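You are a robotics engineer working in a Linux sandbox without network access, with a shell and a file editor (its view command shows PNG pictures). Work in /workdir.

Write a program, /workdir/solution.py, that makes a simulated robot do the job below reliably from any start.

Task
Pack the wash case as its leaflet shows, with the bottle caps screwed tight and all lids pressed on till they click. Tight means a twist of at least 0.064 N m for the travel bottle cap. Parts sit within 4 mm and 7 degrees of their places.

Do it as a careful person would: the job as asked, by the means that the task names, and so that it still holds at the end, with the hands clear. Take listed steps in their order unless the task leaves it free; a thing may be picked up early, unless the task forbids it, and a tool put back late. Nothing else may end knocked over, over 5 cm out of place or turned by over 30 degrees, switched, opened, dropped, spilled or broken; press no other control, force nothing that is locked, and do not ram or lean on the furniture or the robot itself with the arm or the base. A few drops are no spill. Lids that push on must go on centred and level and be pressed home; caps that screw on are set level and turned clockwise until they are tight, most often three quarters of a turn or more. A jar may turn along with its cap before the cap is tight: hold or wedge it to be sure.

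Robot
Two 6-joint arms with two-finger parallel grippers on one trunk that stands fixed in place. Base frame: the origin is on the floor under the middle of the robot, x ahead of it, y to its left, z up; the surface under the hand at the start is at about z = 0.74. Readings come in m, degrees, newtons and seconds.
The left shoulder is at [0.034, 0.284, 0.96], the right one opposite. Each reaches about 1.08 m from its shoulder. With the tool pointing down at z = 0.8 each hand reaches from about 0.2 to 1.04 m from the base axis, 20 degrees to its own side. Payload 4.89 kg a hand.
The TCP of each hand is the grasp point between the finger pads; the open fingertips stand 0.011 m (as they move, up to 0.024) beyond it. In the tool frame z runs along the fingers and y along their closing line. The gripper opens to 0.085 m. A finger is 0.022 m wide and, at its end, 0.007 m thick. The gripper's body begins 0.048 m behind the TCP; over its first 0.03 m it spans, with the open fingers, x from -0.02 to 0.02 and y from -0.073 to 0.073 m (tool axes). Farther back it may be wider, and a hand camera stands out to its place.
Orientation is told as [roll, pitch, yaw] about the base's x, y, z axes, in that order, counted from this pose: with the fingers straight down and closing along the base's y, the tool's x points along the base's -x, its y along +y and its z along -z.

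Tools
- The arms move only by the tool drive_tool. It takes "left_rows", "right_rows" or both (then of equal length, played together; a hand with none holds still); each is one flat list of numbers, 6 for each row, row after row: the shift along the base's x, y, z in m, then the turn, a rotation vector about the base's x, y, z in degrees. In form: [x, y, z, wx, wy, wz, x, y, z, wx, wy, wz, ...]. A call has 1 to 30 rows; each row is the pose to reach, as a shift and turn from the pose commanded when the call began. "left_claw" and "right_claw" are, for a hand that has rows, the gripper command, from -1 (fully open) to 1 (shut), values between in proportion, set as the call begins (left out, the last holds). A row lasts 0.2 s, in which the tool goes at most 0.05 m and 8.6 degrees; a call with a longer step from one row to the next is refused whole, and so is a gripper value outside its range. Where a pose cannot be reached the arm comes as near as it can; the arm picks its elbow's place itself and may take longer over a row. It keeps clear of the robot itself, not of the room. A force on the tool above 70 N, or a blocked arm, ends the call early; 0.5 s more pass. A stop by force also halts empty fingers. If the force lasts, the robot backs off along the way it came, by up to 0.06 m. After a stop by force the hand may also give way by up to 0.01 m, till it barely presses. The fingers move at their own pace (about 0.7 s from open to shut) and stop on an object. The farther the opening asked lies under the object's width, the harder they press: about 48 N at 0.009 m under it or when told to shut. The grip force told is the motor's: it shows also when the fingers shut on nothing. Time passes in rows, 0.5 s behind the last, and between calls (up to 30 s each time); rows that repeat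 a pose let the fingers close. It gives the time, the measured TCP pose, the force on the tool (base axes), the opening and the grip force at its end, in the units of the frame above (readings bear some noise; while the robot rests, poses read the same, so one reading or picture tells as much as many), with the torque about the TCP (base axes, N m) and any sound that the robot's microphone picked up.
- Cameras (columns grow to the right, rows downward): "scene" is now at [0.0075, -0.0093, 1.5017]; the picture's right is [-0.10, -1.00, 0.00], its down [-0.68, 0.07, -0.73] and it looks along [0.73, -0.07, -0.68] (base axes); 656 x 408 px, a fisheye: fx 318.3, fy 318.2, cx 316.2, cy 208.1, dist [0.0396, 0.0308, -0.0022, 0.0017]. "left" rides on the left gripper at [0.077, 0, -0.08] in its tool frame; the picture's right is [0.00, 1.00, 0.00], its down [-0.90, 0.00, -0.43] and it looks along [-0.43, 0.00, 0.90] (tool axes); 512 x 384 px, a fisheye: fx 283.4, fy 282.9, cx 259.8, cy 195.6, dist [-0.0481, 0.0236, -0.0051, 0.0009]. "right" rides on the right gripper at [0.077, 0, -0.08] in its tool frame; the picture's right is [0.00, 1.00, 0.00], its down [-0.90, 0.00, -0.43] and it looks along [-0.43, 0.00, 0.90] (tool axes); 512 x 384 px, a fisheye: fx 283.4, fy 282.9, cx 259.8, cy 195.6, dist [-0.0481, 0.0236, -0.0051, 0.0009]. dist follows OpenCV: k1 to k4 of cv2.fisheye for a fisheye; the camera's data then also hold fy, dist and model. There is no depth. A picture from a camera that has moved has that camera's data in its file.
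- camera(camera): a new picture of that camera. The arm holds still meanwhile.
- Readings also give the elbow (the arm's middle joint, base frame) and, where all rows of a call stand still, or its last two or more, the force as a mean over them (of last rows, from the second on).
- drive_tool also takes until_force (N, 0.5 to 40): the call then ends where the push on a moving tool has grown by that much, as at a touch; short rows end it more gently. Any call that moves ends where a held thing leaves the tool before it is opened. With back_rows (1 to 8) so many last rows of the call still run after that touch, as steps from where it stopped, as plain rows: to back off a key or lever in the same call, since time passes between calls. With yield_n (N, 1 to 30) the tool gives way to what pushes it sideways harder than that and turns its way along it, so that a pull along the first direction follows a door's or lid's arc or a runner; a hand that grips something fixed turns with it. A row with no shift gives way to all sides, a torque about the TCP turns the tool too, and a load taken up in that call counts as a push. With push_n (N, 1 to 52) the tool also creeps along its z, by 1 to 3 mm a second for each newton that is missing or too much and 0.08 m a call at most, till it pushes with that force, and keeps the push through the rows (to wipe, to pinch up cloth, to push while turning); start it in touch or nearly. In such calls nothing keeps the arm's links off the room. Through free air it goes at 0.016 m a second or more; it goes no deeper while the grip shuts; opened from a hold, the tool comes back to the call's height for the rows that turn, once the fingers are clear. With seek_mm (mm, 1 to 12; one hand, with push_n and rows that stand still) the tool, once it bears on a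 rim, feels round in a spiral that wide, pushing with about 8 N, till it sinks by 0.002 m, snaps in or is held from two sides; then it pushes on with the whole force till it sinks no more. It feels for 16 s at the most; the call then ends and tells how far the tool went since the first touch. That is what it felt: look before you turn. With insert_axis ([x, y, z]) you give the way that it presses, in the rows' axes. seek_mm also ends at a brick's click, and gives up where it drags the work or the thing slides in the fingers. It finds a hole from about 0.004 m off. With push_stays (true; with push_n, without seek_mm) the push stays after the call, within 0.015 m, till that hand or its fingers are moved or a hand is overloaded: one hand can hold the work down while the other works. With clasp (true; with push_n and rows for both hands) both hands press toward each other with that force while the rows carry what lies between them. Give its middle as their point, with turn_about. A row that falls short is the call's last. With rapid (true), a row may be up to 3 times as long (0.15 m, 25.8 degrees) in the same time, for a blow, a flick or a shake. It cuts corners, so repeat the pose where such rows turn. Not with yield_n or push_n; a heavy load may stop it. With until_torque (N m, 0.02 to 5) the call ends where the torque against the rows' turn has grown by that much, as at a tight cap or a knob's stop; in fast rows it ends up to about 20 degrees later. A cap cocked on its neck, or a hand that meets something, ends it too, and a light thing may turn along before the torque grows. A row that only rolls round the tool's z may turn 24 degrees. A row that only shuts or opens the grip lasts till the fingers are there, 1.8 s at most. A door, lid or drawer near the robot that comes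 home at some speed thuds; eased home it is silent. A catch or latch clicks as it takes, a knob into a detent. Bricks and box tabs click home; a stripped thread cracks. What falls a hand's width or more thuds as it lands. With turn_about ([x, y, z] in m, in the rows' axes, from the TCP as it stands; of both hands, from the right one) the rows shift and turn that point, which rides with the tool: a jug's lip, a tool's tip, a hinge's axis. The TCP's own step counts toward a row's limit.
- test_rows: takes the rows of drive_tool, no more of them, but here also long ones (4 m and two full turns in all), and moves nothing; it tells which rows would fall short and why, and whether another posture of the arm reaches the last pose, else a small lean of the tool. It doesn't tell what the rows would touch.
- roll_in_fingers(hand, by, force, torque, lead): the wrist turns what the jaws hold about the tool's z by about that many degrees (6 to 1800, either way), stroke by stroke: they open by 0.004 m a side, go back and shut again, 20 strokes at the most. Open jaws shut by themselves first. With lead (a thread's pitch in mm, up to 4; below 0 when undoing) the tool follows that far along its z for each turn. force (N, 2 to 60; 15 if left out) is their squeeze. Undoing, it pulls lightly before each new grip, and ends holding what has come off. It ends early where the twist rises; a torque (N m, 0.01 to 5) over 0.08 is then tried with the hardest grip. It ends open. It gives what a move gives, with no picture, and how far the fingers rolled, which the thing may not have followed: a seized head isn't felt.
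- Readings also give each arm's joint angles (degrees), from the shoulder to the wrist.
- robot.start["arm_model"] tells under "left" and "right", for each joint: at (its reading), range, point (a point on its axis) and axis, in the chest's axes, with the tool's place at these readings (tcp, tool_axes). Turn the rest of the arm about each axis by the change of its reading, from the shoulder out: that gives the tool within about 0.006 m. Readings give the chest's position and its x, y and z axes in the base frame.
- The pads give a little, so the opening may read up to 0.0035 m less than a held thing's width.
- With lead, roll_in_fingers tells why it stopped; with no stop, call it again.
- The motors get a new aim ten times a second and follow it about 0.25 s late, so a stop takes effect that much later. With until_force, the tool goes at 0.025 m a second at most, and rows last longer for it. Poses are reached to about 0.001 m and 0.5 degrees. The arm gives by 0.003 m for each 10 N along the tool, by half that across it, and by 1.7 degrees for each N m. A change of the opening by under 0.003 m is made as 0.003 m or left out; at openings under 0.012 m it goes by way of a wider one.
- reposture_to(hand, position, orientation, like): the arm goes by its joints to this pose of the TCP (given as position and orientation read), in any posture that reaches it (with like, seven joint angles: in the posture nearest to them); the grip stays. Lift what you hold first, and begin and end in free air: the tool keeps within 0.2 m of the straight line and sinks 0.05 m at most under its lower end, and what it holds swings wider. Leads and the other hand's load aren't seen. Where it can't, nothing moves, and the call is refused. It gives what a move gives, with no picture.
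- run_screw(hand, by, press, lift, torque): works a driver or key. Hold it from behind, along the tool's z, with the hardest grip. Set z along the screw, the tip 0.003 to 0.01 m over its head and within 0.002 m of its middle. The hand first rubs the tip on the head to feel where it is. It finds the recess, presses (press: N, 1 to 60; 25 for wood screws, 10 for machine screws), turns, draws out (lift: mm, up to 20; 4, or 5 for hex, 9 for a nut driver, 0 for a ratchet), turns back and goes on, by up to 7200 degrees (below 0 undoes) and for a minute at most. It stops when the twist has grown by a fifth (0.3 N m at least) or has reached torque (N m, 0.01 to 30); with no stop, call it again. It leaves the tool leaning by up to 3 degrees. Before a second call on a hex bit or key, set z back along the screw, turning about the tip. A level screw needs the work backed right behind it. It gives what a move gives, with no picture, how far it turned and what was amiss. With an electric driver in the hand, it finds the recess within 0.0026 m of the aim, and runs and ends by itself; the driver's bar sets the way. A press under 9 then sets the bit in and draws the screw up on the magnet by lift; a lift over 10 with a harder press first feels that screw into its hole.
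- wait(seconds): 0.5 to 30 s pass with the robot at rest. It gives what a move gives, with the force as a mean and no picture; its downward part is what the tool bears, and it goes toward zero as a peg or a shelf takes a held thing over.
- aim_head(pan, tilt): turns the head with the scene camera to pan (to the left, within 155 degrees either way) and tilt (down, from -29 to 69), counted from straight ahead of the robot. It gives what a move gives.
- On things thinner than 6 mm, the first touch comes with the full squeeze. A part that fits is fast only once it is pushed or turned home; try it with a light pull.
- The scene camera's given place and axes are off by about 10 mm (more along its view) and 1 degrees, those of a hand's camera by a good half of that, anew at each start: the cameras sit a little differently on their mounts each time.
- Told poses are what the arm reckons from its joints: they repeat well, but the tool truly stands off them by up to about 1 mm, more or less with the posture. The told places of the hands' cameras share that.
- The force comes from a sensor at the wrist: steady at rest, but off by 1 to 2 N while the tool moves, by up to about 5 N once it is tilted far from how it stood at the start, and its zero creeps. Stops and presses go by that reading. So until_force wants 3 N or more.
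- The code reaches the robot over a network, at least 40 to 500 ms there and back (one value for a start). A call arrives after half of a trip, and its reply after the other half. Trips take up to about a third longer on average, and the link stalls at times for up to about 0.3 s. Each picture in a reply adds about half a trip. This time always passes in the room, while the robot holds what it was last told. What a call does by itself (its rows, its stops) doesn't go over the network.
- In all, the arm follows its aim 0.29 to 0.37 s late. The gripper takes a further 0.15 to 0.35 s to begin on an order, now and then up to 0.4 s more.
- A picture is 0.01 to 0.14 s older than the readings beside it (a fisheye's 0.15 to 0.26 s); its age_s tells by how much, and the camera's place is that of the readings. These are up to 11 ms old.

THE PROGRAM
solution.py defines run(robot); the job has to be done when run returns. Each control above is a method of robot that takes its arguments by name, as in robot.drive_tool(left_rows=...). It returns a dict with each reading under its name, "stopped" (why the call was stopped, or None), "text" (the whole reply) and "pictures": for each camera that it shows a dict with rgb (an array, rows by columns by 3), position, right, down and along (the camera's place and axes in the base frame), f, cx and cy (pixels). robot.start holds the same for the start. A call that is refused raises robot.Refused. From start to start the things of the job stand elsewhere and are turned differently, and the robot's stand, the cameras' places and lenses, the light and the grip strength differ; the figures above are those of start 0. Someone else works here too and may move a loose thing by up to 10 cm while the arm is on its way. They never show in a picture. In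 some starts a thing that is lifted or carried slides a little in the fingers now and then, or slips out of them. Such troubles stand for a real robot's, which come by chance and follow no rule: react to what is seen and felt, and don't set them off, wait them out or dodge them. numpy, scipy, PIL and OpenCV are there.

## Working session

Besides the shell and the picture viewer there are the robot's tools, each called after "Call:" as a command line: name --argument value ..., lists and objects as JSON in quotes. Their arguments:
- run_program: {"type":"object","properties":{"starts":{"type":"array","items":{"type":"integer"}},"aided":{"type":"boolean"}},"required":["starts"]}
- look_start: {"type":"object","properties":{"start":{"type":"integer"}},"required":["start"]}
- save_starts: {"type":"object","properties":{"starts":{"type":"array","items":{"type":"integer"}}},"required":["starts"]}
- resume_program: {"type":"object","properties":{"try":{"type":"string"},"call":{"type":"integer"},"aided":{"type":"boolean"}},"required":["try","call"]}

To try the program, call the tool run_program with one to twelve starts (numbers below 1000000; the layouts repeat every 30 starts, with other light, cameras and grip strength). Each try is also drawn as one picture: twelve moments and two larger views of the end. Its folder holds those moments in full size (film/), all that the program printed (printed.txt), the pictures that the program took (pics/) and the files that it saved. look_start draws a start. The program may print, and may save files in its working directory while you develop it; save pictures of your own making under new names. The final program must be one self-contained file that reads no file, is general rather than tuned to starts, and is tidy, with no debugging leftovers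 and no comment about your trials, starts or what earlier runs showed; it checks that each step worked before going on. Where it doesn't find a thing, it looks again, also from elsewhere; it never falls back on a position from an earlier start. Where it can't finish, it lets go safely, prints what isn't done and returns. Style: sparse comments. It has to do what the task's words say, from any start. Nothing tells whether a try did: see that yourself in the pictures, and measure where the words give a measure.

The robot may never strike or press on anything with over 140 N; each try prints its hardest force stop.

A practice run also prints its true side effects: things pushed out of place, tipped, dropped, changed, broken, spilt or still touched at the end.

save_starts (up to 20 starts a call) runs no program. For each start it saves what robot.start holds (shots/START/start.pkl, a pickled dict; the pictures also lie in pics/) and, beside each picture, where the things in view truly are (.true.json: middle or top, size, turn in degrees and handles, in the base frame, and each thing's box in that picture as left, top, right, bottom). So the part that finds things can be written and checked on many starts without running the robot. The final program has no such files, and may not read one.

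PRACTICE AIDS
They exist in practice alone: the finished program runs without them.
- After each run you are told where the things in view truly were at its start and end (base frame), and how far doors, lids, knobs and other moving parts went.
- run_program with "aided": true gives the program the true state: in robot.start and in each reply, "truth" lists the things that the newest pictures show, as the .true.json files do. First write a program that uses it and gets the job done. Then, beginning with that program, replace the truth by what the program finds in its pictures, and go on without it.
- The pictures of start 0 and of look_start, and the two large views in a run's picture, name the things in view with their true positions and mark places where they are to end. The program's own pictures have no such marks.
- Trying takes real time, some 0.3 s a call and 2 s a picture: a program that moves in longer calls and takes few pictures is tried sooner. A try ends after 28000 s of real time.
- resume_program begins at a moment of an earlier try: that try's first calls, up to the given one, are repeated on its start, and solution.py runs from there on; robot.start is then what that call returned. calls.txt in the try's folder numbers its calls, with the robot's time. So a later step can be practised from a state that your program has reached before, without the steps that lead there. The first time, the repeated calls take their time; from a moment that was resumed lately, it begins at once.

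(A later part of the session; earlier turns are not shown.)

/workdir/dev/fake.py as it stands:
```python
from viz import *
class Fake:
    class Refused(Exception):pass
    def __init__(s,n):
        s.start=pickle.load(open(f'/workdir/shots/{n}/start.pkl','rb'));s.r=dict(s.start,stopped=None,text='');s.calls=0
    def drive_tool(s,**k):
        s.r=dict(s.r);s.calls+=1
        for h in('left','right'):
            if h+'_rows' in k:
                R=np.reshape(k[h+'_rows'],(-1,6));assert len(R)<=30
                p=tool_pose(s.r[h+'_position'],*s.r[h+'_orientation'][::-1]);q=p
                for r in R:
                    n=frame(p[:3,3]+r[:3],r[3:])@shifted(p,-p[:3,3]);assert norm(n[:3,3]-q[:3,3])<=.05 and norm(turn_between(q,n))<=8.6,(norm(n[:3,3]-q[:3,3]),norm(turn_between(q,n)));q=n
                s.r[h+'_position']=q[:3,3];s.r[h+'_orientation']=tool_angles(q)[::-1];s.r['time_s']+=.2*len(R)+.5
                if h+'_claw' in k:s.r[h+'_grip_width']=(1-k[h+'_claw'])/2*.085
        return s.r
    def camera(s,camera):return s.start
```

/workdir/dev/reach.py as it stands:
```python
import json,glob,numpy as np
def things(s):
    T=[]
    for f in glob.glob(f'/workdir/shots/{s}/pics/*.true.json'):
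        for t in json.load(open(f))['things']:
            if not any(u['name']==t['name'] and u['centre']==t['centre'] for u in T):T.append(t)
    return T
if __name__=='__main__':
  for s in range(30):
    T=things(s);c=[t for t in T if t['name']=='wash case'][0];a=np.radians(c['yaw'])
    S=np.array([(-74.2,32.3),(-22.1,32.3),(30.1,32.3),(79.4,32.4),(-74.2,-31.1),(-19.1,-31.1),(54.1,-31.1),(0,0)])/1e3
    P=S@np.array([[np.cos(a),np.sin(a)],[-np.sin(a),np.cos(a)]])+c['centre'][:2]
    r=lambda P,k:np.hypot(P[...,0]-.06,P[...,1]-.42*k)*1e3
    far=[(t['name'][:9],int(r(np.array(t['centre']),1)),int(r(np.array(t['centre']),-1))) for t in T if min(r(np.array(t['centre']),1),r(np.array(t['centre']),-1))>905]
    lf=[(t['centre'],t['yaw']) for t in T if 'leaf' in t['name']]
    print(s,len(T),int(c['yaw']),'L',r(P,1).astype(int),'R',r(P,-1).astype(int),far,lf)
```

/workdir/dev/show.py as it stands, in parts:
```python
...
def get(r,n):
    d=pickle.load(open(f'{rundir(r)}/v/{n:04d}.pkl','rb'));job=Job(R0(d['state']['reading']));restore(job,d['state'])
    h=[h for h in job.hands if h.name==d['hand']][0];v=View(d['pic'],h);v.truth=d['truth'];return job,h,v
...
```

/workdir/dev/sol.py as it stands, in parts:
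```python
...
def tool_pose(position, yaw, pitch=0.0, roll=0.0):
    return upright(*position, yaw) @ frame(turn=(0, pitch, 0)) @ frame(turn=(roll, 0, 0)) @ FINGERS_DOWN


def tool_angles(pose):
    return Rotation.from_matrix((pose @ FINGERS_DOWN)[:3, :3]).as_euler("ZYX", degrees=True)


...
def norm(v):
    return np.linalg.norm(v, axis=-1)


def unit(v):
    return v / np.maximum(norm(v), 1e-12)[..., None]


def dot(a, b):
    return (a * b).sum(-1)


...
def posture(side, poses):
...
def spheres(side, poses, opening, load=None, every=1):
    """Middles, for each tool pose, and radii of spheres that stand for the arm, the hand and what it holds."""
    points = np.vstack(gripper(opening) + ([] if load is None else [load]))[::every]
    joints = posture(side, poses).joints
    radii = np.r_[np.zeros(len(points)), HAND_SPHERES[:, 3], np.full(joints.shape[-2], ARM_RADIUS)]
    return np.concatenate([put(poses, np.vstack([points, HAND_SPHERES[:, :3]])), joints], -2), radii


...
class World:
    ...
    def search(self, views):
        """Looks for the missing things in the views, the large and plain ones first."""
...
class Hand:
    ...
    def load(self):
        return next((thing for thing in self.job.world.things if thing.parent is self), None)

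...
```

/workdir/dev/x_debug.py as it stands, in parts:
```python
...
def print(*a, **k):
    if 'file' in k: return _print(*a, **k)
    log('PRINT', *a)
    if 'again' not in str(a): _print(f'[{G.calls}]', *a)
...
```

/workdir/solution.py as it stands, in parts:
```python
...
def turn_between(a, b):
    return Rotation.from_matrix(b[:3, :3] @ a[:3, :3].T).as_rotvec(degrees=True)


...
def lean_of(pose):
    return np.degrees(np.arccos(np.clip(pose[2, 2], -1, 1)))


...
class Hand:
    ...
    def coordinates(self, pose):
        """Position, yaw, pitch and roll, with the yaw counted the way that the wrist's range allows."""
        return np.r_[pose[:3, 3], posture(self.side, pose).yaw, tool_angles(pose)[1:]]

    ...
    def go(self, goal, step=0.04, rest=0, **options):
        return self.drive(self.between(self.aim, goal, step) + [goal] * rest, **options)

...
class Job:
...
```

View /workdir/runs/035_start12/film.png

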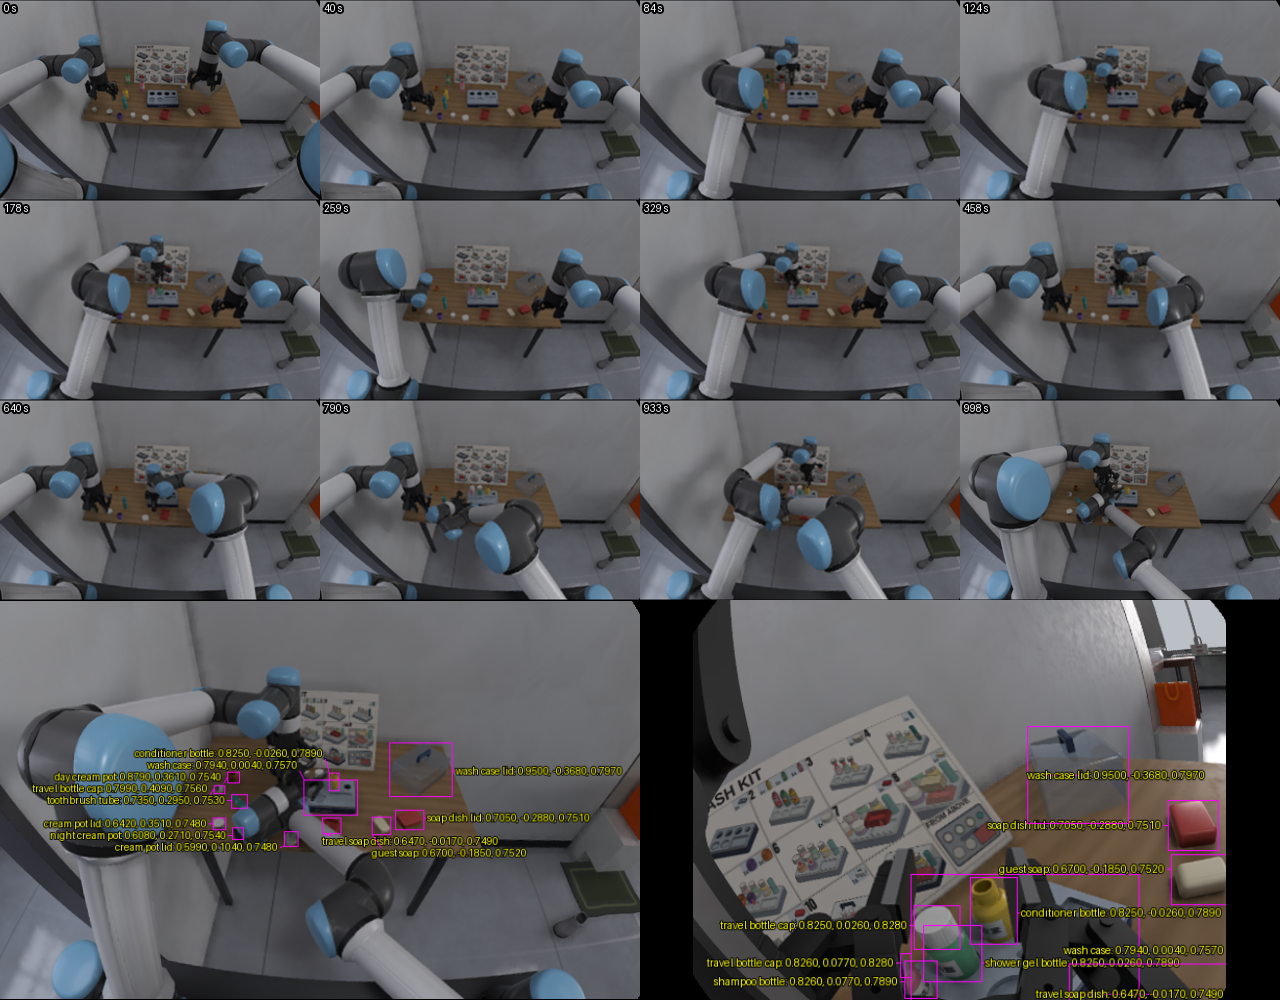

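```bash
cd /workdir/dev; cat > t12.py <<'EOF'
from show import *
np.set_printoptions(precision=3,suppress=True,linewidth=200)
L=tool_pose((.4199,.2699,1.0303),0)
pl,rl=spheres(1,L[None],.0387)
for p,o in (([659.1,163.6,767.4],[-1.4,60,159]),([659.1,163.6,829.4],[-1.4,60,159]),([662.2,103.,829.5],[-9.3,64.2,137.2]),([662.4,102.4,837.5],[-9.2,64.2,137.3])):
    R=tool_pose(np.array(p)/1e3,*o[::-1]);a=posture(-1,R)
    pr,rr=spheres(-1,R[None],.044)
    g=norm(pr[0][:,None]-pl[0][None])-rr[:,None]-rl[None]
    i,j=np.unravel_index(g.argmin(),g.shape)
    print(a.excess,a.bend,a.wrist,'\n',a.joints,g.min(),pr[0][i],rr[i],pl[0][j],rl[j])
job,h,v=get('035_start12',268);print({k:v for k,v in job.reading.items() if 'joint' in k or 'elbow' in k})
job,h,v=get('035_start12',276);print({k:v for k,v in job.reading.items() if 'joint' in k or 'elbow' in k})
job,h,v=get('035_start12',299);print({k:v for k,v in job.reading.items() if 'joint' in k or 'elbow' in k})
import pickle
d=pickle.load(open('../shots/0/start.pkl','rb'));print(d['arm_model']['right'])
EOF
python3 t12.py
```

```text
-17.750133645426853 66.63130701097307 128.48013686231624 
 [[ 0.461  0.233  0.888]
 [ 0.406  0.171  0.834]
 [ 0.506  0.082  0.834]
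 [ 0.445  0.013  0.927]
 [ 0.323 -0.124  1.113]] 0.06122221282391713 [0.461 0.233 0.888] 0.062 [0.431 0.243 1.007] 0.0
-17.750133645426853 68.82911937344538 128.48013686231624 
 [[ 0.461  0.233  0.95 ]
 [ 0.406  0.171  0.896]
 [ 0.506  0.082  0.896]
 [ 0.441  0.009  0.982]
 [ 0.311 -0.138  1.155]] 0.003330744133629354 [0.461 0.233 0.95 ] 0.062 [0.431 0.243 1.007] 0.0
-4.9015832010054385 71.65682106958619 109.30468926423944 
 [[ 0.478  0.22   0.934]
 [ 0.414  0.153  0.897]
 [ 0.512  0.061  0.897]
 [ 0.446 -0.009  0.986]
 [ 0.315 -0.148  1.164]] 0.028395704890605375 [0.478 0.22  0.934] 0.062 [0.431 0.243 1.007] 0.0
-4.924429613293274 71.90416497350235 109.41162970604762 
 [[ 0.478  0.22   0.942]
 [ 0.414  0.152  0.905]
 [ 0.512  0.06   0.905]
 [ 0.446 -0.01   0.993]
 [ 0.313 -0.151  1.169]] 0.022238664504000014 [0.478 0.22  0.942] 0.062 [0.431 0.243 1.007] 0.0
{'left_joint angles': [2.4, -15.6, 0.0, 119.9, 104.4, 89.8, 2.6], 'left_elbow': [-0.0538, 0.4181, 1.369], 'right_joint angles': [48.4, 67.6, 0.0, 67.1, 168.0, 143.3, -128.5], 'right_elbow': [0.3158, -0.122, 1.1219], "right joints allow a turn about the tool's z of": [300.0, -40.0]}
{'left_joint angles': [2.4, -15.6, 0.0, 120.0, 104.4, 89.8, 2.6], 'left_elbow': [-0.0538, 0.4181, 1.369], 'right_joint angles': [48.4, 62.7, 0.0, 68.5, 163.8, 143.6, -127.7], 'right_elbow': [0.3051, -0.133, 1.155], "left joints allow a turn about the tool's z of": [120.0, -40.0]}
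{'left_joint angles': [2.4, -15.6, 0.0, 120.0, 104.4, 89.8, 2.6], 'left_elbow': [-0.0538, 0.4181, 1.369], 'right_joint angles': [46.7, 60.5, 0.0, 71.9, 153.8, 152.5, -109.4], 'right_elbow': [0.3079, -0.146, 1.1692], "right joints allow a turn about the tool's z of": [150.0, -10.0]}
{'at': [5.85, 7.52, 0.0, 105.55, 113.1, 89.98, 5.82], 'range': [[-170.0, 170.0], [-95.0, 112.0], [0.0, 0.0], [2.0, 164.0], [-66.0, 273.0], [-170.0, 170.0], [-175.0, 175.0]], 'point': [[0.06, -0.42, 0.0], [0.0459, -0.2827, 0.0], [0.0459, -0.2827, 0.0], [0.1146, -0.4074, 0.4213], [0.4734, -0.3706, 0.2677], [0.4604, -0.2442, 0.2677], [0.56, -0.234, 0.1678]], 'axis': [[0.0, 0.0, 1.0], [-0.102, 0.9948, 0.0], [0.0, 0.0, 0.0], [-0.102, 0.9948, 0.0], [0.102, -0.9948, 0.0], [-0.9948, -0.102, -0.0005], [0.0005, 0.0004, -1.0]], 'slides': [False, False, False, False, False, False, False], 'tcp': [0.56, -0.234, 0.0257], 'tool_axes': [[-1.0, -0.0007, -0.0005], [-0.0007, 1.0, 0.0004], [0.0005, 0.0004, -1.0]]}
```

```bash
cd /workdir/dev; cat build.sh; cat > x_reach.py <<'EOF'

# ================= experiment: where does the arm fall short?
import pickle, time
def run(robot):
    job = Job(robot); rng = np.random.default_rng(int(abs(robot.start['left_position'][0]) * 1e4)); out = []
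    for h in job.hands:
        h.go(tool_pose((0.42, 0.27 * h.side, 1.03), 0), rest=2)
    t0 = time.time()
    while len(out) < 900 and time.time() - t0 < 500:
        h = job.hands[len(out) % 2]
        goal = tool_pose((rng.uniform(0.42, 1.0), rng.uniform(-0.45, 0.45), rng.uniform(0.77, 1.0)), rng.uniform(-180, 180), rng.uniform(-66, 66), rng.uniform(-1, 1) ** 3 * 35)
        if posture(h.side, goal).excess > 0 or lean_of(goal) < 114: continue
        way = np.linspace(h.coordinates(h.aim), h.coordinates(goal), 31)[1:]
        poses = [tool_pose(r[:3], *r[3:]) for r in way]
        if max(norm(turn_between(h.aim, p)) for p in poses) > 178: continue
        rows = [float(v) for p in poses for v in (*(p[:3, 3] - h.aim[:3, 3]), *turn_between(h.aim, p))]
        try: r = robot.test_rows(**{h.name + '_rows': rows})
        except robot.Refused as e: r = {'text': 'REFUSED ' + str(e)}
        out.append((h.side, np.array(poses), {k: v for k, v in r.items() if k != 'pictures'}))
    pickle.dump((out, [(h.pose, h.opening) for h in job.hands]), open('reach.pkl', 'wb'))
    print(len(out), time.time() - t0); print(out[0][2])
EOF
./build.sh x_reach.py; tail -3 ../solution.py
```

```text
#!/bin/bash
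cd /workdir/dev
python3 - "$@" <<'PY'
import glob,sys
parts=[open(f).read().strip('\n') for f in sorted(glob.glob('src/*.py'))]
src='\n\n\n'.join(parts)+'\n'
open('sol.py','w').write(src)
if len(sys.argv)>1:
    extra=''.join('\n\n'+open(f).read() for f in sys.argv[1:] if f!='final')
    open('../solution.py','w').write(src+extra)
PY
        out.append((h.side, np.array(poses), {k: v for k, v in r.items() if k != 'pictures'}))
    pickle.dump((out, [(h.pose, h.opening) for h in job.hands]), open('reach.pkl', 'wb'))
    print(len(out), time.time() - t0); print(out[0][2])
```

Call:
run_program --starts '[12,3]'

```text
start 12: the program ran to its end; ended at 446 s after 902 calls; force stops 0; side effects: none; picture: runs/036_start12/film.png
truly, at the start (base frame, m): wash case middle [0.786, 0.002, 0.757], turned -86.0 degrees; shampoo bottle middle [0.876, 0.156, 0.781], turned -78.0 degrees; shower gel bottle middle [0.962, 0.282, 0.781], turned -88.0 degrees; conditioner bottle middle [0.789, 0.265, 0.781], turned -142.0 degrees; day cream pot middle [0.875, 0.358, 0.754], turned 73.0 degrees; night cream pot middle [0.608, 0.271, 0.754], turned 124.0 degrees; toothbrush tube middle [0.693, 0.249, 0.789], turned -130.0 degrees; travel soap dish middle [0.647, -0.017, 0.749], turned -11.0 degrees; guest soap middle [0.67, -0.185, 0.752], turned -151.0 degrees; travel bottle cap middle [0.92, -0.15, 0.75], turned 133.0 degrees; travel bottle cap middle [0.626, 0.186, 0.75], turned -84.0 degrees; travel bottle cap middle [0.654, 0.466, 0.75], turned 79.0 degrees; cream pot lid middle [0.642, 0.351, 0.748], turned -43.0 degrees; cream pot lid middle [0.609, 0.105, 0.748], turned 63.0 degrees; soap dish lid middle [0.705, -0.288, 0.751], turned 116.0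 degrees; wash case lid middle [0.95, -0.368, 0.797], turned -47.0 degrees
truly, at the end (base frame, m): wash case middle [0.786, 0.002, 0.757], turned -86.0 degrees; shampoo bottle middle [0.876, 0.156, 0.781], turned -78.0 degrees; shower gel bottle middle [0.962, 0.282, 0.781], turned -88.0 degrees; conditioner bottle middle [0.789, 0.265, 0.781], turned -142.0 degrees; day cream pot middle [0.875, 0.358, 0.754], turned 73.0 degrees; night cream pot middle [0.608, 0.271, 0.754], turned 124.0 degrees; toothbrush tube middle [0.693, 0.249, 0.789], turned -130.0 degrees; travel soap dish middle [0.647, -0.017, 0.749], turned -11.0 degrees; guest soap middle [0.67, -0.185, 0.752], turned -151.0 degrees; travel bottle cap middle [0.92, -0.15, 0.75], turned 133.0 degrees; travel bottle cap middle [0.626, 0.186, 0.75], turned -84.0 degrees; travel bottle cap middle [0.654, 0.466, 0.75], turned 79.0 degrees; cream pot lid middle [0.642, 0.351, 0.748], turned -43.0 degrees; cream pot lid middle [0.609, 0.105, 0.748], turned 63.0 degrees; soap dish lid middle [0.705, -0.288, 0.751], turned 116.0 degrees; wash case lid middle [0.95, -0.368, 0.797], turned -47.0 degrees
900 337.08474016189575
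{'stopped': None, 'text': 'right hand would fall short: row 26, 27, 28, 29, 30 (row 26: the arm would meet the other arm; short by 0.006 m and 2.0 degrees; no clear posture reaches the last pose from here; it does with the tool turned by [26.0, -14.0, -2.0] degrees about the base axes)', 'right hand would fall short': 'row 26, 27, 28, 29, 30 (row 26: the arm would meet the other arm; short by 0.006 m and 2.0 degrees; no clear posture reaches the last pose from here; it does with the tool turned by [26.0, -14.0, -2.0] degrees about the base axes)'}

start 3: the program ran to its end; ended at 107 s after 902 calls; force stops 0; side effects: none; picture: runs/036_start3/film.png
truly, at the start (base frame, m): wash case middle [0.809, -0.029, 0.757], turned -73.0 degrees; shampoo bottle middle [0.646, 0.126, 0.781], turned 119.0 degrees; shower gel bottle middle [0.73, 0.286, 0.781], turned 105.0 degrees; conditioner bottle middle [0.712, 0.207, 0.781], turned 98.0 degrees; day cream pot middle [0.647, 0.023, 0.754], turned 118.0 degrees; night cream pot middle [0.623, 0.194, 0.754], turned 80.0 degrees; toothbrush tube middle [0.997, 0.371, 0.789], turned -5.0 degrees; travel soap dish middle [0.626, -0.11, 0.749], turned -88.0 degrees; guest soap middle [0.696, -0.24, 0.752], turned -142.0 degrees; travel bottle cap middle [0.805, 0.38, 0.75], turned -39.0 degrees; travel bottle cap middle [0.825, 0.152, 0.75], turned -102.0 degrees; travel bottle cap middle [0.888, 0.148, 0.75], turned -163.0 degrees; cream pot lid middle [0.873, 0.248, 0.748], turned -118.0 degrees; cream pot lid middle [0.663, 0.398, 0.748], turned 160.0 degrees; soap dish lid middle [0.659, -0.402, 0.751], turned -114.0 degrees; wash case lid middle [0.941, -0.347, 0.797], turned 37.0 degrees
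truly, at the end (base frame, m): wash case middle [0.809, -0.029, 0.757], turned -73.0 degrees; shampoo bottle middle [0.646, 0.126, 0.781], turned 119.0 degrees; shower gel bottle middle [0.73, 0.286, 0.781], turned 105.0 degrees; conditioner bottle middle [0.712, 0.207, 0.781], turned 98.0 degrees; day cream pot middle [0.647, 0.023, 0.754], turned 118.0 degrees; night cream pot middle [0.623, 0.194, 0.754], turned 80.0 degrees; toothbrush tube middle [0.997, 0.371, 0.789], turned -5.0 degrees; travel soap dish middle [0.626, -0.11, 0.749], turned -88.0 degrees; guest soap middle [0.696, -0.24, 0.752], turned -142.0 degrees; travel bottle cap middle [0.805, 0.38, 0.75], turned -39.0 degrees; travel bottle cap middle [0.825, 0.152, 0.75], turned -102.0 degrees; travel bottle cap middle [0.888, 0.148, 0.75], turned -163.0 degrees; cream pot lid middle [0.873, 0.248, 0.748], turned -118.0 degrees; cream pot lid middle [0.663, 0.398, 0.748], turned 160.0 degrees; soap dish lid middle [0.659, -0.402, 0.751], turned -114.0 degrees; wash case lid middle [0.941, -0.347, 0.797], turned 37.0 degrees
900 147.36933016777039
{'stopped': None, 'text': 'every row is in reach', 'every row is in reach': ''}
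```

```bash
cd /workdir/dev; cat > t13.py <<'EOF'
from show import *
import re,collections
np.set_printoptions(precision=1,suppress=True,linewidth=200)
S=[]
for r in ('036_start12','036_start3'):
    out,parks=pickle.load(open(f'../runs/{r}/reach.pkl','rb'))
    for side,poses,rep in out:
        m=re.search(r'\(row (\d+): ([^;]*);',rep['text'])
        k,why=(int(m[1])-1,m[2]) if m else (30,'ok' if 'every' in rep['text'] else rep['text'][:60])
        S.append((side,poses,k,why))
print(collections.Counter(s[3] for s in S))
def feats(side,poses):
    a=posture(side,poses);p,r=spheres(side,poses,.085,every=3)
    q,s=spheres(-side,tool_pose((.42,-.27*side,1.03),0)[None],.085,every=3)
    other=(norm(p[:,:,None]-q[0][None,None])-r[:,None]-s[None]).min((1,2))
    fore=a.joints[:,2,None]+(a.joints[:,4]-a.joints[:,2])[:,None]*np.linspace(0,1,9)[:,None]
    own=(norm(p[:,:-5,None]-fore[:,None])-r[:-5,None]).min((1,2))
    n=unit(a.joints[:,2]-a.joints[:,1])
    return np.c_[a.excess,other*1e3,own*1e3,dot(poses[:,:3,2],n),a.bend,a.wrist]
if __name__=='__main__':
    ok=[];bad=collections.defaultdict(list)
    for side,poses,k,why in S:
        f=feats(side,poses);ok.append(f[:k])
        if k<30:bad[why].append(np.r_[f[k],side,poses[k,:3,3]*1e3,tool_angles(poses[k]),f[:k+1,0].max()])
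    ok=np.vstack(ok);print('ok',len(ok));print(np.percentile(ok,[0,.1,1,99,99.9,100],axis=0))
    for w,b in bad.items():
        b=np.array(b);print(w,len(b),'inside limits',(b[:,-1]<0).sum());b=b[b[:,-1]<0]
        if len(b):print(np.percentile(b[:,:6],[0,10,50,90,100],axis=0))
    pickle.dump(dict(bad),open('reach_bad.pkl','wb'))
EOF
python3 t13.py
```

```text
Counter({'ok': 1669, 'the arm would meet the other arm': 103, "the arm would meet the robot's body": 20, 'joint 6 at its end (1 is at the shoulder)': 8})
ok 53231
[[ -60.5  -40.2   37.1   -0.9   12.9 -167.7]
 [ -60.3  -16.    57.2   -0.8   23.5 -159.1]
 [ -59.2   17.1   81.2   -0.7   44.4 -135.5]
 [  -1.   603.6  147.1    0.7  134.   136.1]
 [   5.4  667.3  150.2    0.8  140.4  158.8]
 [  12.4  699.4  151.9    0.9  147.4  167.7]]
the arm would meet the other arm 103 inside limits 103
[[ -60.3  -46.9   62.3   -0.6   34.1 -144.2]
 [ -57.6  -37.5   95.1   -0.1   49.  -109.7]
 [ -48.5  -24.1  116.2    0.3   77.5    8.9]
 [ -32.2  -10.7  129.     0.6   88.7   87.4]
 [  -7.9    6.3  142.9    0.7   92.1  160.1]]
joint 6 at its end (1 is at the shoulder) 8 inside limits 8
[[ -31.1   23.   110.9   -0.2   47.1 -157.8]
 [ -28.7   34.8  112.5   -0.2   49.5 -154.4]
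 [ -22.2  100.2  123.3    0.1   83.2 -142.1]
 [  -9.2  173.9  132.7    0.5  115.7  -47.5]
 [  -6.9  228.4  133.6    0.5  117.2  161.1]]
the arm would meet the robot's body 20 inside limits 18
[[ -18.3   20.6   66.6    0.8   31.7 -105.5]
 [ -12.1   35.    68.8    0.8   51.   -95.5]
 [ -10.2  138.7   74.3    0.9   95.2   71.2]
 [  -6.8  410.2   77.3    0.9  114.9  107.7]
 [  -6.3  456.6   78.2    0.9  128.7  110.2]]
```

```bash
cd /workdir/dev; cat > t14.py <<'EOF'
from t13 import *
np.set_printoptions(precision=2,suppress=True,linewidth=200)
for side,poses,k,why in S:
    if 'joint 6' in why:
        f=feats(side,poses);print(side,k,f[max(k-3,0):k+2,5],tool_angles(poses[k]),f[k,3])
b=pickle.load(open('reach_bad.pkl','rb'))
B=np.array(b["the arm would meet the robot's body"]);print(B[np.argsort(B[:,3])])
ok=np.vstack([feats(s,p)[:k] for s,p,k,w in S if k])
print(ok[ok[:,2]<72][::4][:30])
EOF
python3 t14.py
```

```text
Counter({'ok': 1669, 'the arm would meet the other arm': 103, "the arm would meet the robot's body": 20, 'joint 6 at its end (1 is at the shoulder)': 8})
1 27 [-123.2  -128.88 -134.57 -140.27 -145.97] [177.22  -5.77  -0.  ] -0.06446176293839817
1 28 [-126.02 -131.25 -136.57 -141.98 -147.49] [176.76   3.01 -15.48] 0.2441563328961051
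-1 29 [142.44 148.63 154.86 161.11] [-176.16   17.72    1.92] 0.13394176325982216
1 25 [-116.6  -123.14 -129.93 -136.93 -144.11] [174.84  24.96 -13.08] 0.4443549896556948
1 29 [-131.71 -137.57 -143.46 -149.38] [178.73  10.69  20.92] -0.22044524970316132
1 29 [-125.2  -130.79 -136.44 -142.14] [176.76  12.94   0.29] 0.13581871794666006
1 27 [-137.7  -142.94 -148.03 -152.97 -157.75] [177.39 -28.72  -4.56] -0.176090166285358
1 29 [-136.06 -143.85 -151.15 -157.83] [176.76  54.45  -1.08] 0.47900449495113767
[[ -18.28  127.14   77.54    0.8    68.55  -45.99   -1.    426.73  331.05  793.24    4.71  -61.     -2.19   -9.68]
 [ -12.59   20.61   78.22    0.84   88.27  108.47   -1.    641.16    4.37  911.74  141.73   58.09    0.14  -12.59]
 [ -11.93   67.18   73.61    0.84  106.21   71.65    1.    489.73  -45.35  942.33   38.17  -59.03  -13.51   -7.09]
 [ -11.89   65.05   74.42    0.84   67.55   73.3     1.    527.27 -245.38  793.03   26.32  -58.69   -5.99  -10.43]
 [ -11.4   456.56   77.22    0.84   43.84  107.33   -1.    936.71 -370.57  939.85  113.37   57.9     7.46  -11.4 ]
 [ -10.63  132.82   75.24    0.85   93.79  110.21   -1.    669.91  -86.97  829.31  134.95   59.74   -0.13  -10.63]
 [ -10.49  202.18   69.37    0.85   31.73   51.25    1.    871.05  -42.11  815.06   26.55  -61.88   11.34  -10.49]
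 [ -10.4    36.31   76.36    0.85   76.39  103.02   -1.    683.08   28.32  923.63  135.6    59.08   -2.7   -10.4 ]
 [ -10.32  287.53   70.03    0.85  103.05   68.81    1.    687.72  307.03  953.17   59.55  -59.75    3.25  -10.05]
 [  -4.54  232.17   70.29    0.85  130.46   70.09    1.    486.    226.81  816.68   34.86  -58.03   13.49    4.52]
 [ -10.1   319.89   75.24    0.85   96.64  -70.96   -1.    725.08 -324.34  871.01  -58.75  -58.93   -8.19   -9.51]
 [  -9.9   361.72   75.94    0.85  114.19  -74.7    -1.    631.46 -376.22  793.75  -73.8   -59.77    3.9     0.77]
 [  -8.86  406.17   75.04    0.86  110.65   81.66    1.    639.45  433.4   792.11   77.9   -59.59    2.1    -0.2 ]
 [  -8.76  128.78   74.95    0.86  114.37  -79.22   -1.    506.72  -71.02  824.18  -39.82  -59.98    0.97   -1.52]
 [  -7.96  419.53   71.78    0.87   54.01 -101.35    1.    900.02  357.2   951.38 -107.09   60.46   -2.31   -7.96]
 [  -7.83  138.33   74.15    0.87  110.55  104.62   -1.    479.84   -9.74  789.1   151.72   60.78    3.11   -7.83]
 [  -7.41  139.06   66.58    0.87  116.26   70.72    1.    486.39   44.16  836.39   34.88  -62.17   -3.84   -0.46]
 [  -7.07   31.83   73.48    0.87   98.18  102.7    -1.    495.66   81.51  950.    141.99   61.51  -11.24   -7.07]
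 [  -6.33  200.37   67.49    0.87  128.67 -105.45    1.    443.05  141.03  827.93 -154.73   60.33  -13.45   -6.33]
 [  -6.25  383.93   72.76    0.88   62.57  -93.      1.    859.91  313.9   821.6  -104.59   61.47   -0.01   -6.25]]
[[ -18.15   24.16   71.26    0.8    92.79 -127.45]
 [ -33.79   -5.55   62.35    0.69   87.72   55.24]
 [ -14.28   10.67   67.91    0.82   93.3    76.24]
 [ -12.76  282.74   52.6     0.75  122.24  -50.82]
 [ -28.82  162.21   70.32    0.63  106.18   40.78]
 [ -44.21  175.07   71.2     0.63   75.16  -39.53]
 [ -21.78  147.76   47.13    0.77   72.75  -43.44]
 [  -4.36  273.09   71.08    0.89   82.     96.48]
 [ -28.7   156.05   68.51    0.65  106.3    56.03]
 [ -20.55  137.01   61.43    0.78  113.09   67.76]
 [ -36.7   278.91   64.53    0.67   50.7   -53.13]
 [ -15.71  256.65   56.9     0.82   49.93  -66.01]
 [ -35.21  146.1    70.25    0.69   87.84   66.1 ]
 [ -35.57  213.36   62.37    0.68   76.8    38.3 ]
 [ -17.2   181.32   43.83    0.81   77.52   47.82]
 [  -9.41  227.07   60.43    0.71   23.41   55.25]
 [ -40.59  201.86   66.92    0.65   68.8    42.48]
 [  -9.47  579.41   67.53    0.4    23.47   23.1 ]
 [ -24.29  330.16   49.97    0.76   92.96  -37.44]
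 [  -8.55  340.77   37.11    0.86   92.96  -48.77]
 [ -20.2   231.19   56.26    0.72  114.8   -37.6 ]
 [ -11.04  370.35   65.01    0.68  123.96   57.7 ]
 [ -42.28  373.06   71.68    0.64   65.26   59.11]
 [ -34.79  191.31   67.08    0.69   59.98   62.17]
 [ -43.3   286.27   69.64    0.63   85.25  -49.34]
 [ -21.06  256.12   54.02    0.78   87.33  -59.13]
 [  -4.17  244.28   66.25    0.89   92.99  -76.4 ]
 [ -24.03  430.01   50.56    0.76   51.2    48.33]
 [ -35.61  244.68   62.23    0.68   99.39   48.83]
 [ -16.15  224.21   47.81    0.81  103.31   55.81]]
```

```bash
cd /workdir/dev; cat > t15.py <<'EOF'
from t13 import *
def col(side,poses):
    p,r=spheres(side,poses,.085,every=9)
    off=p-(.42,-.27*side,1.03);off[...,2]=np.minimum(off[...,2],0)
    return (norm(off)-r).min(1)*1e3
ok=np.concatenate([col(s,p)[:k] for s,p,k,w in S if k])
bad=np.array([col(s,p)[k] for s,p,k,w in S if 'other' in w]);pre=np.array([col(s,p)[k-1] for s,p,k,w in S if 'other' in w])
print(np.sort(bad)[::-1][:20]);print(np.sort(pre)[::-1][:10]);print(np.percentile(ok,[0,.1,.5,1,2,3]))
for p,o in (([659.1,163.6,767.4],[-1.4,60,159]),([659.1,163.6,829.4],[-1.4,60,159])):print(col(-1,tool_pose(np.array(p)/1e3,*o[::-1])[None]))
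EOF
python3 t15.py; cat t11.py
```

```text
Counter({'ok': 1669, 'the arm would meet the other arm': 103, "the arm would meet the robot's body": 20, 'joint 6 at its end (1 is at the shoulder)': 8})
[52.5 51.2 50.6 50.2 49.8 49.5 49.  47.6 46.4 45.9 45.1 44.8 43.7 43.2 43.1 42.  41.7 41.4 40.5 40.5]
[72.  70.8 67.2 66.4 66.2 65.2 65.1 64.7 63.6 63.1]
[-16.8  29.4  51.6  68.5  95.7 119.1]
[89.9]
[34.8]
# planner on all layouts from the truth
from t9 import *
from fake import Fake
from reach import things
tables=pickle.load(open('tables.pkl','rb'))
def setup(n):
    job=Job(Fake(n));w=job.world;P=job.robot.start['pictures'];V=[View(p) for p in P.values()]
    w.table=shifted(find_table(V),(.012,0,0));w.leaflet=find_leaflet(V,w.table)
    T=list(things(n))
    for t in w.things:
        u=[u for u in T if u['name']==tname(t)][0];T.remove(u);t.set(upright(*u['centre'][:2],TABLE,u['yaw']))
    return job
if __name__=='__main__':
  for n in map(int,sys.argv[1:]):
    job=setup(n);s='';t0=time.time()
    for part in job.parts:
        p=plan_transfer(job.hands,part,job.homes(part),ajar)
        if p is None:s+=f' {part.name}:NONE'
        else:
            s+=f" {p[0].name[0]}{tool_angles(p[1].grasp)[1]:.0f}"+"abcd"[part.kind.holds.index(p[1].hold)].strip('a')
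            for h in job.hands:h.parked=h is not p[0]
        part.set(lifted(part.home,part.seat.loose*MM*bool(part.seat.fasten)),part.host)
        if part.seat.fasten=='screw':
            q=plan_stroke(job.hands,part);s+='[NONE]' if q is None else f"[{q[0].name[0]}{tool_angles(q[1])[1]:.0f}:{q[2]}]"
        if part.seat.fasten=='press':
            q=plan_press(job.hands,part);s+='[NONE]' if q is None else f"[{q[0].name[0]}{tool_angles(q[1])[1]:.0f}]"
        part.set(part.home,part.host)
    print(n,s.replace('-0(','0(').replace('-0:','0:').replace('-0]','0]'),round(time.time()-t0))
```

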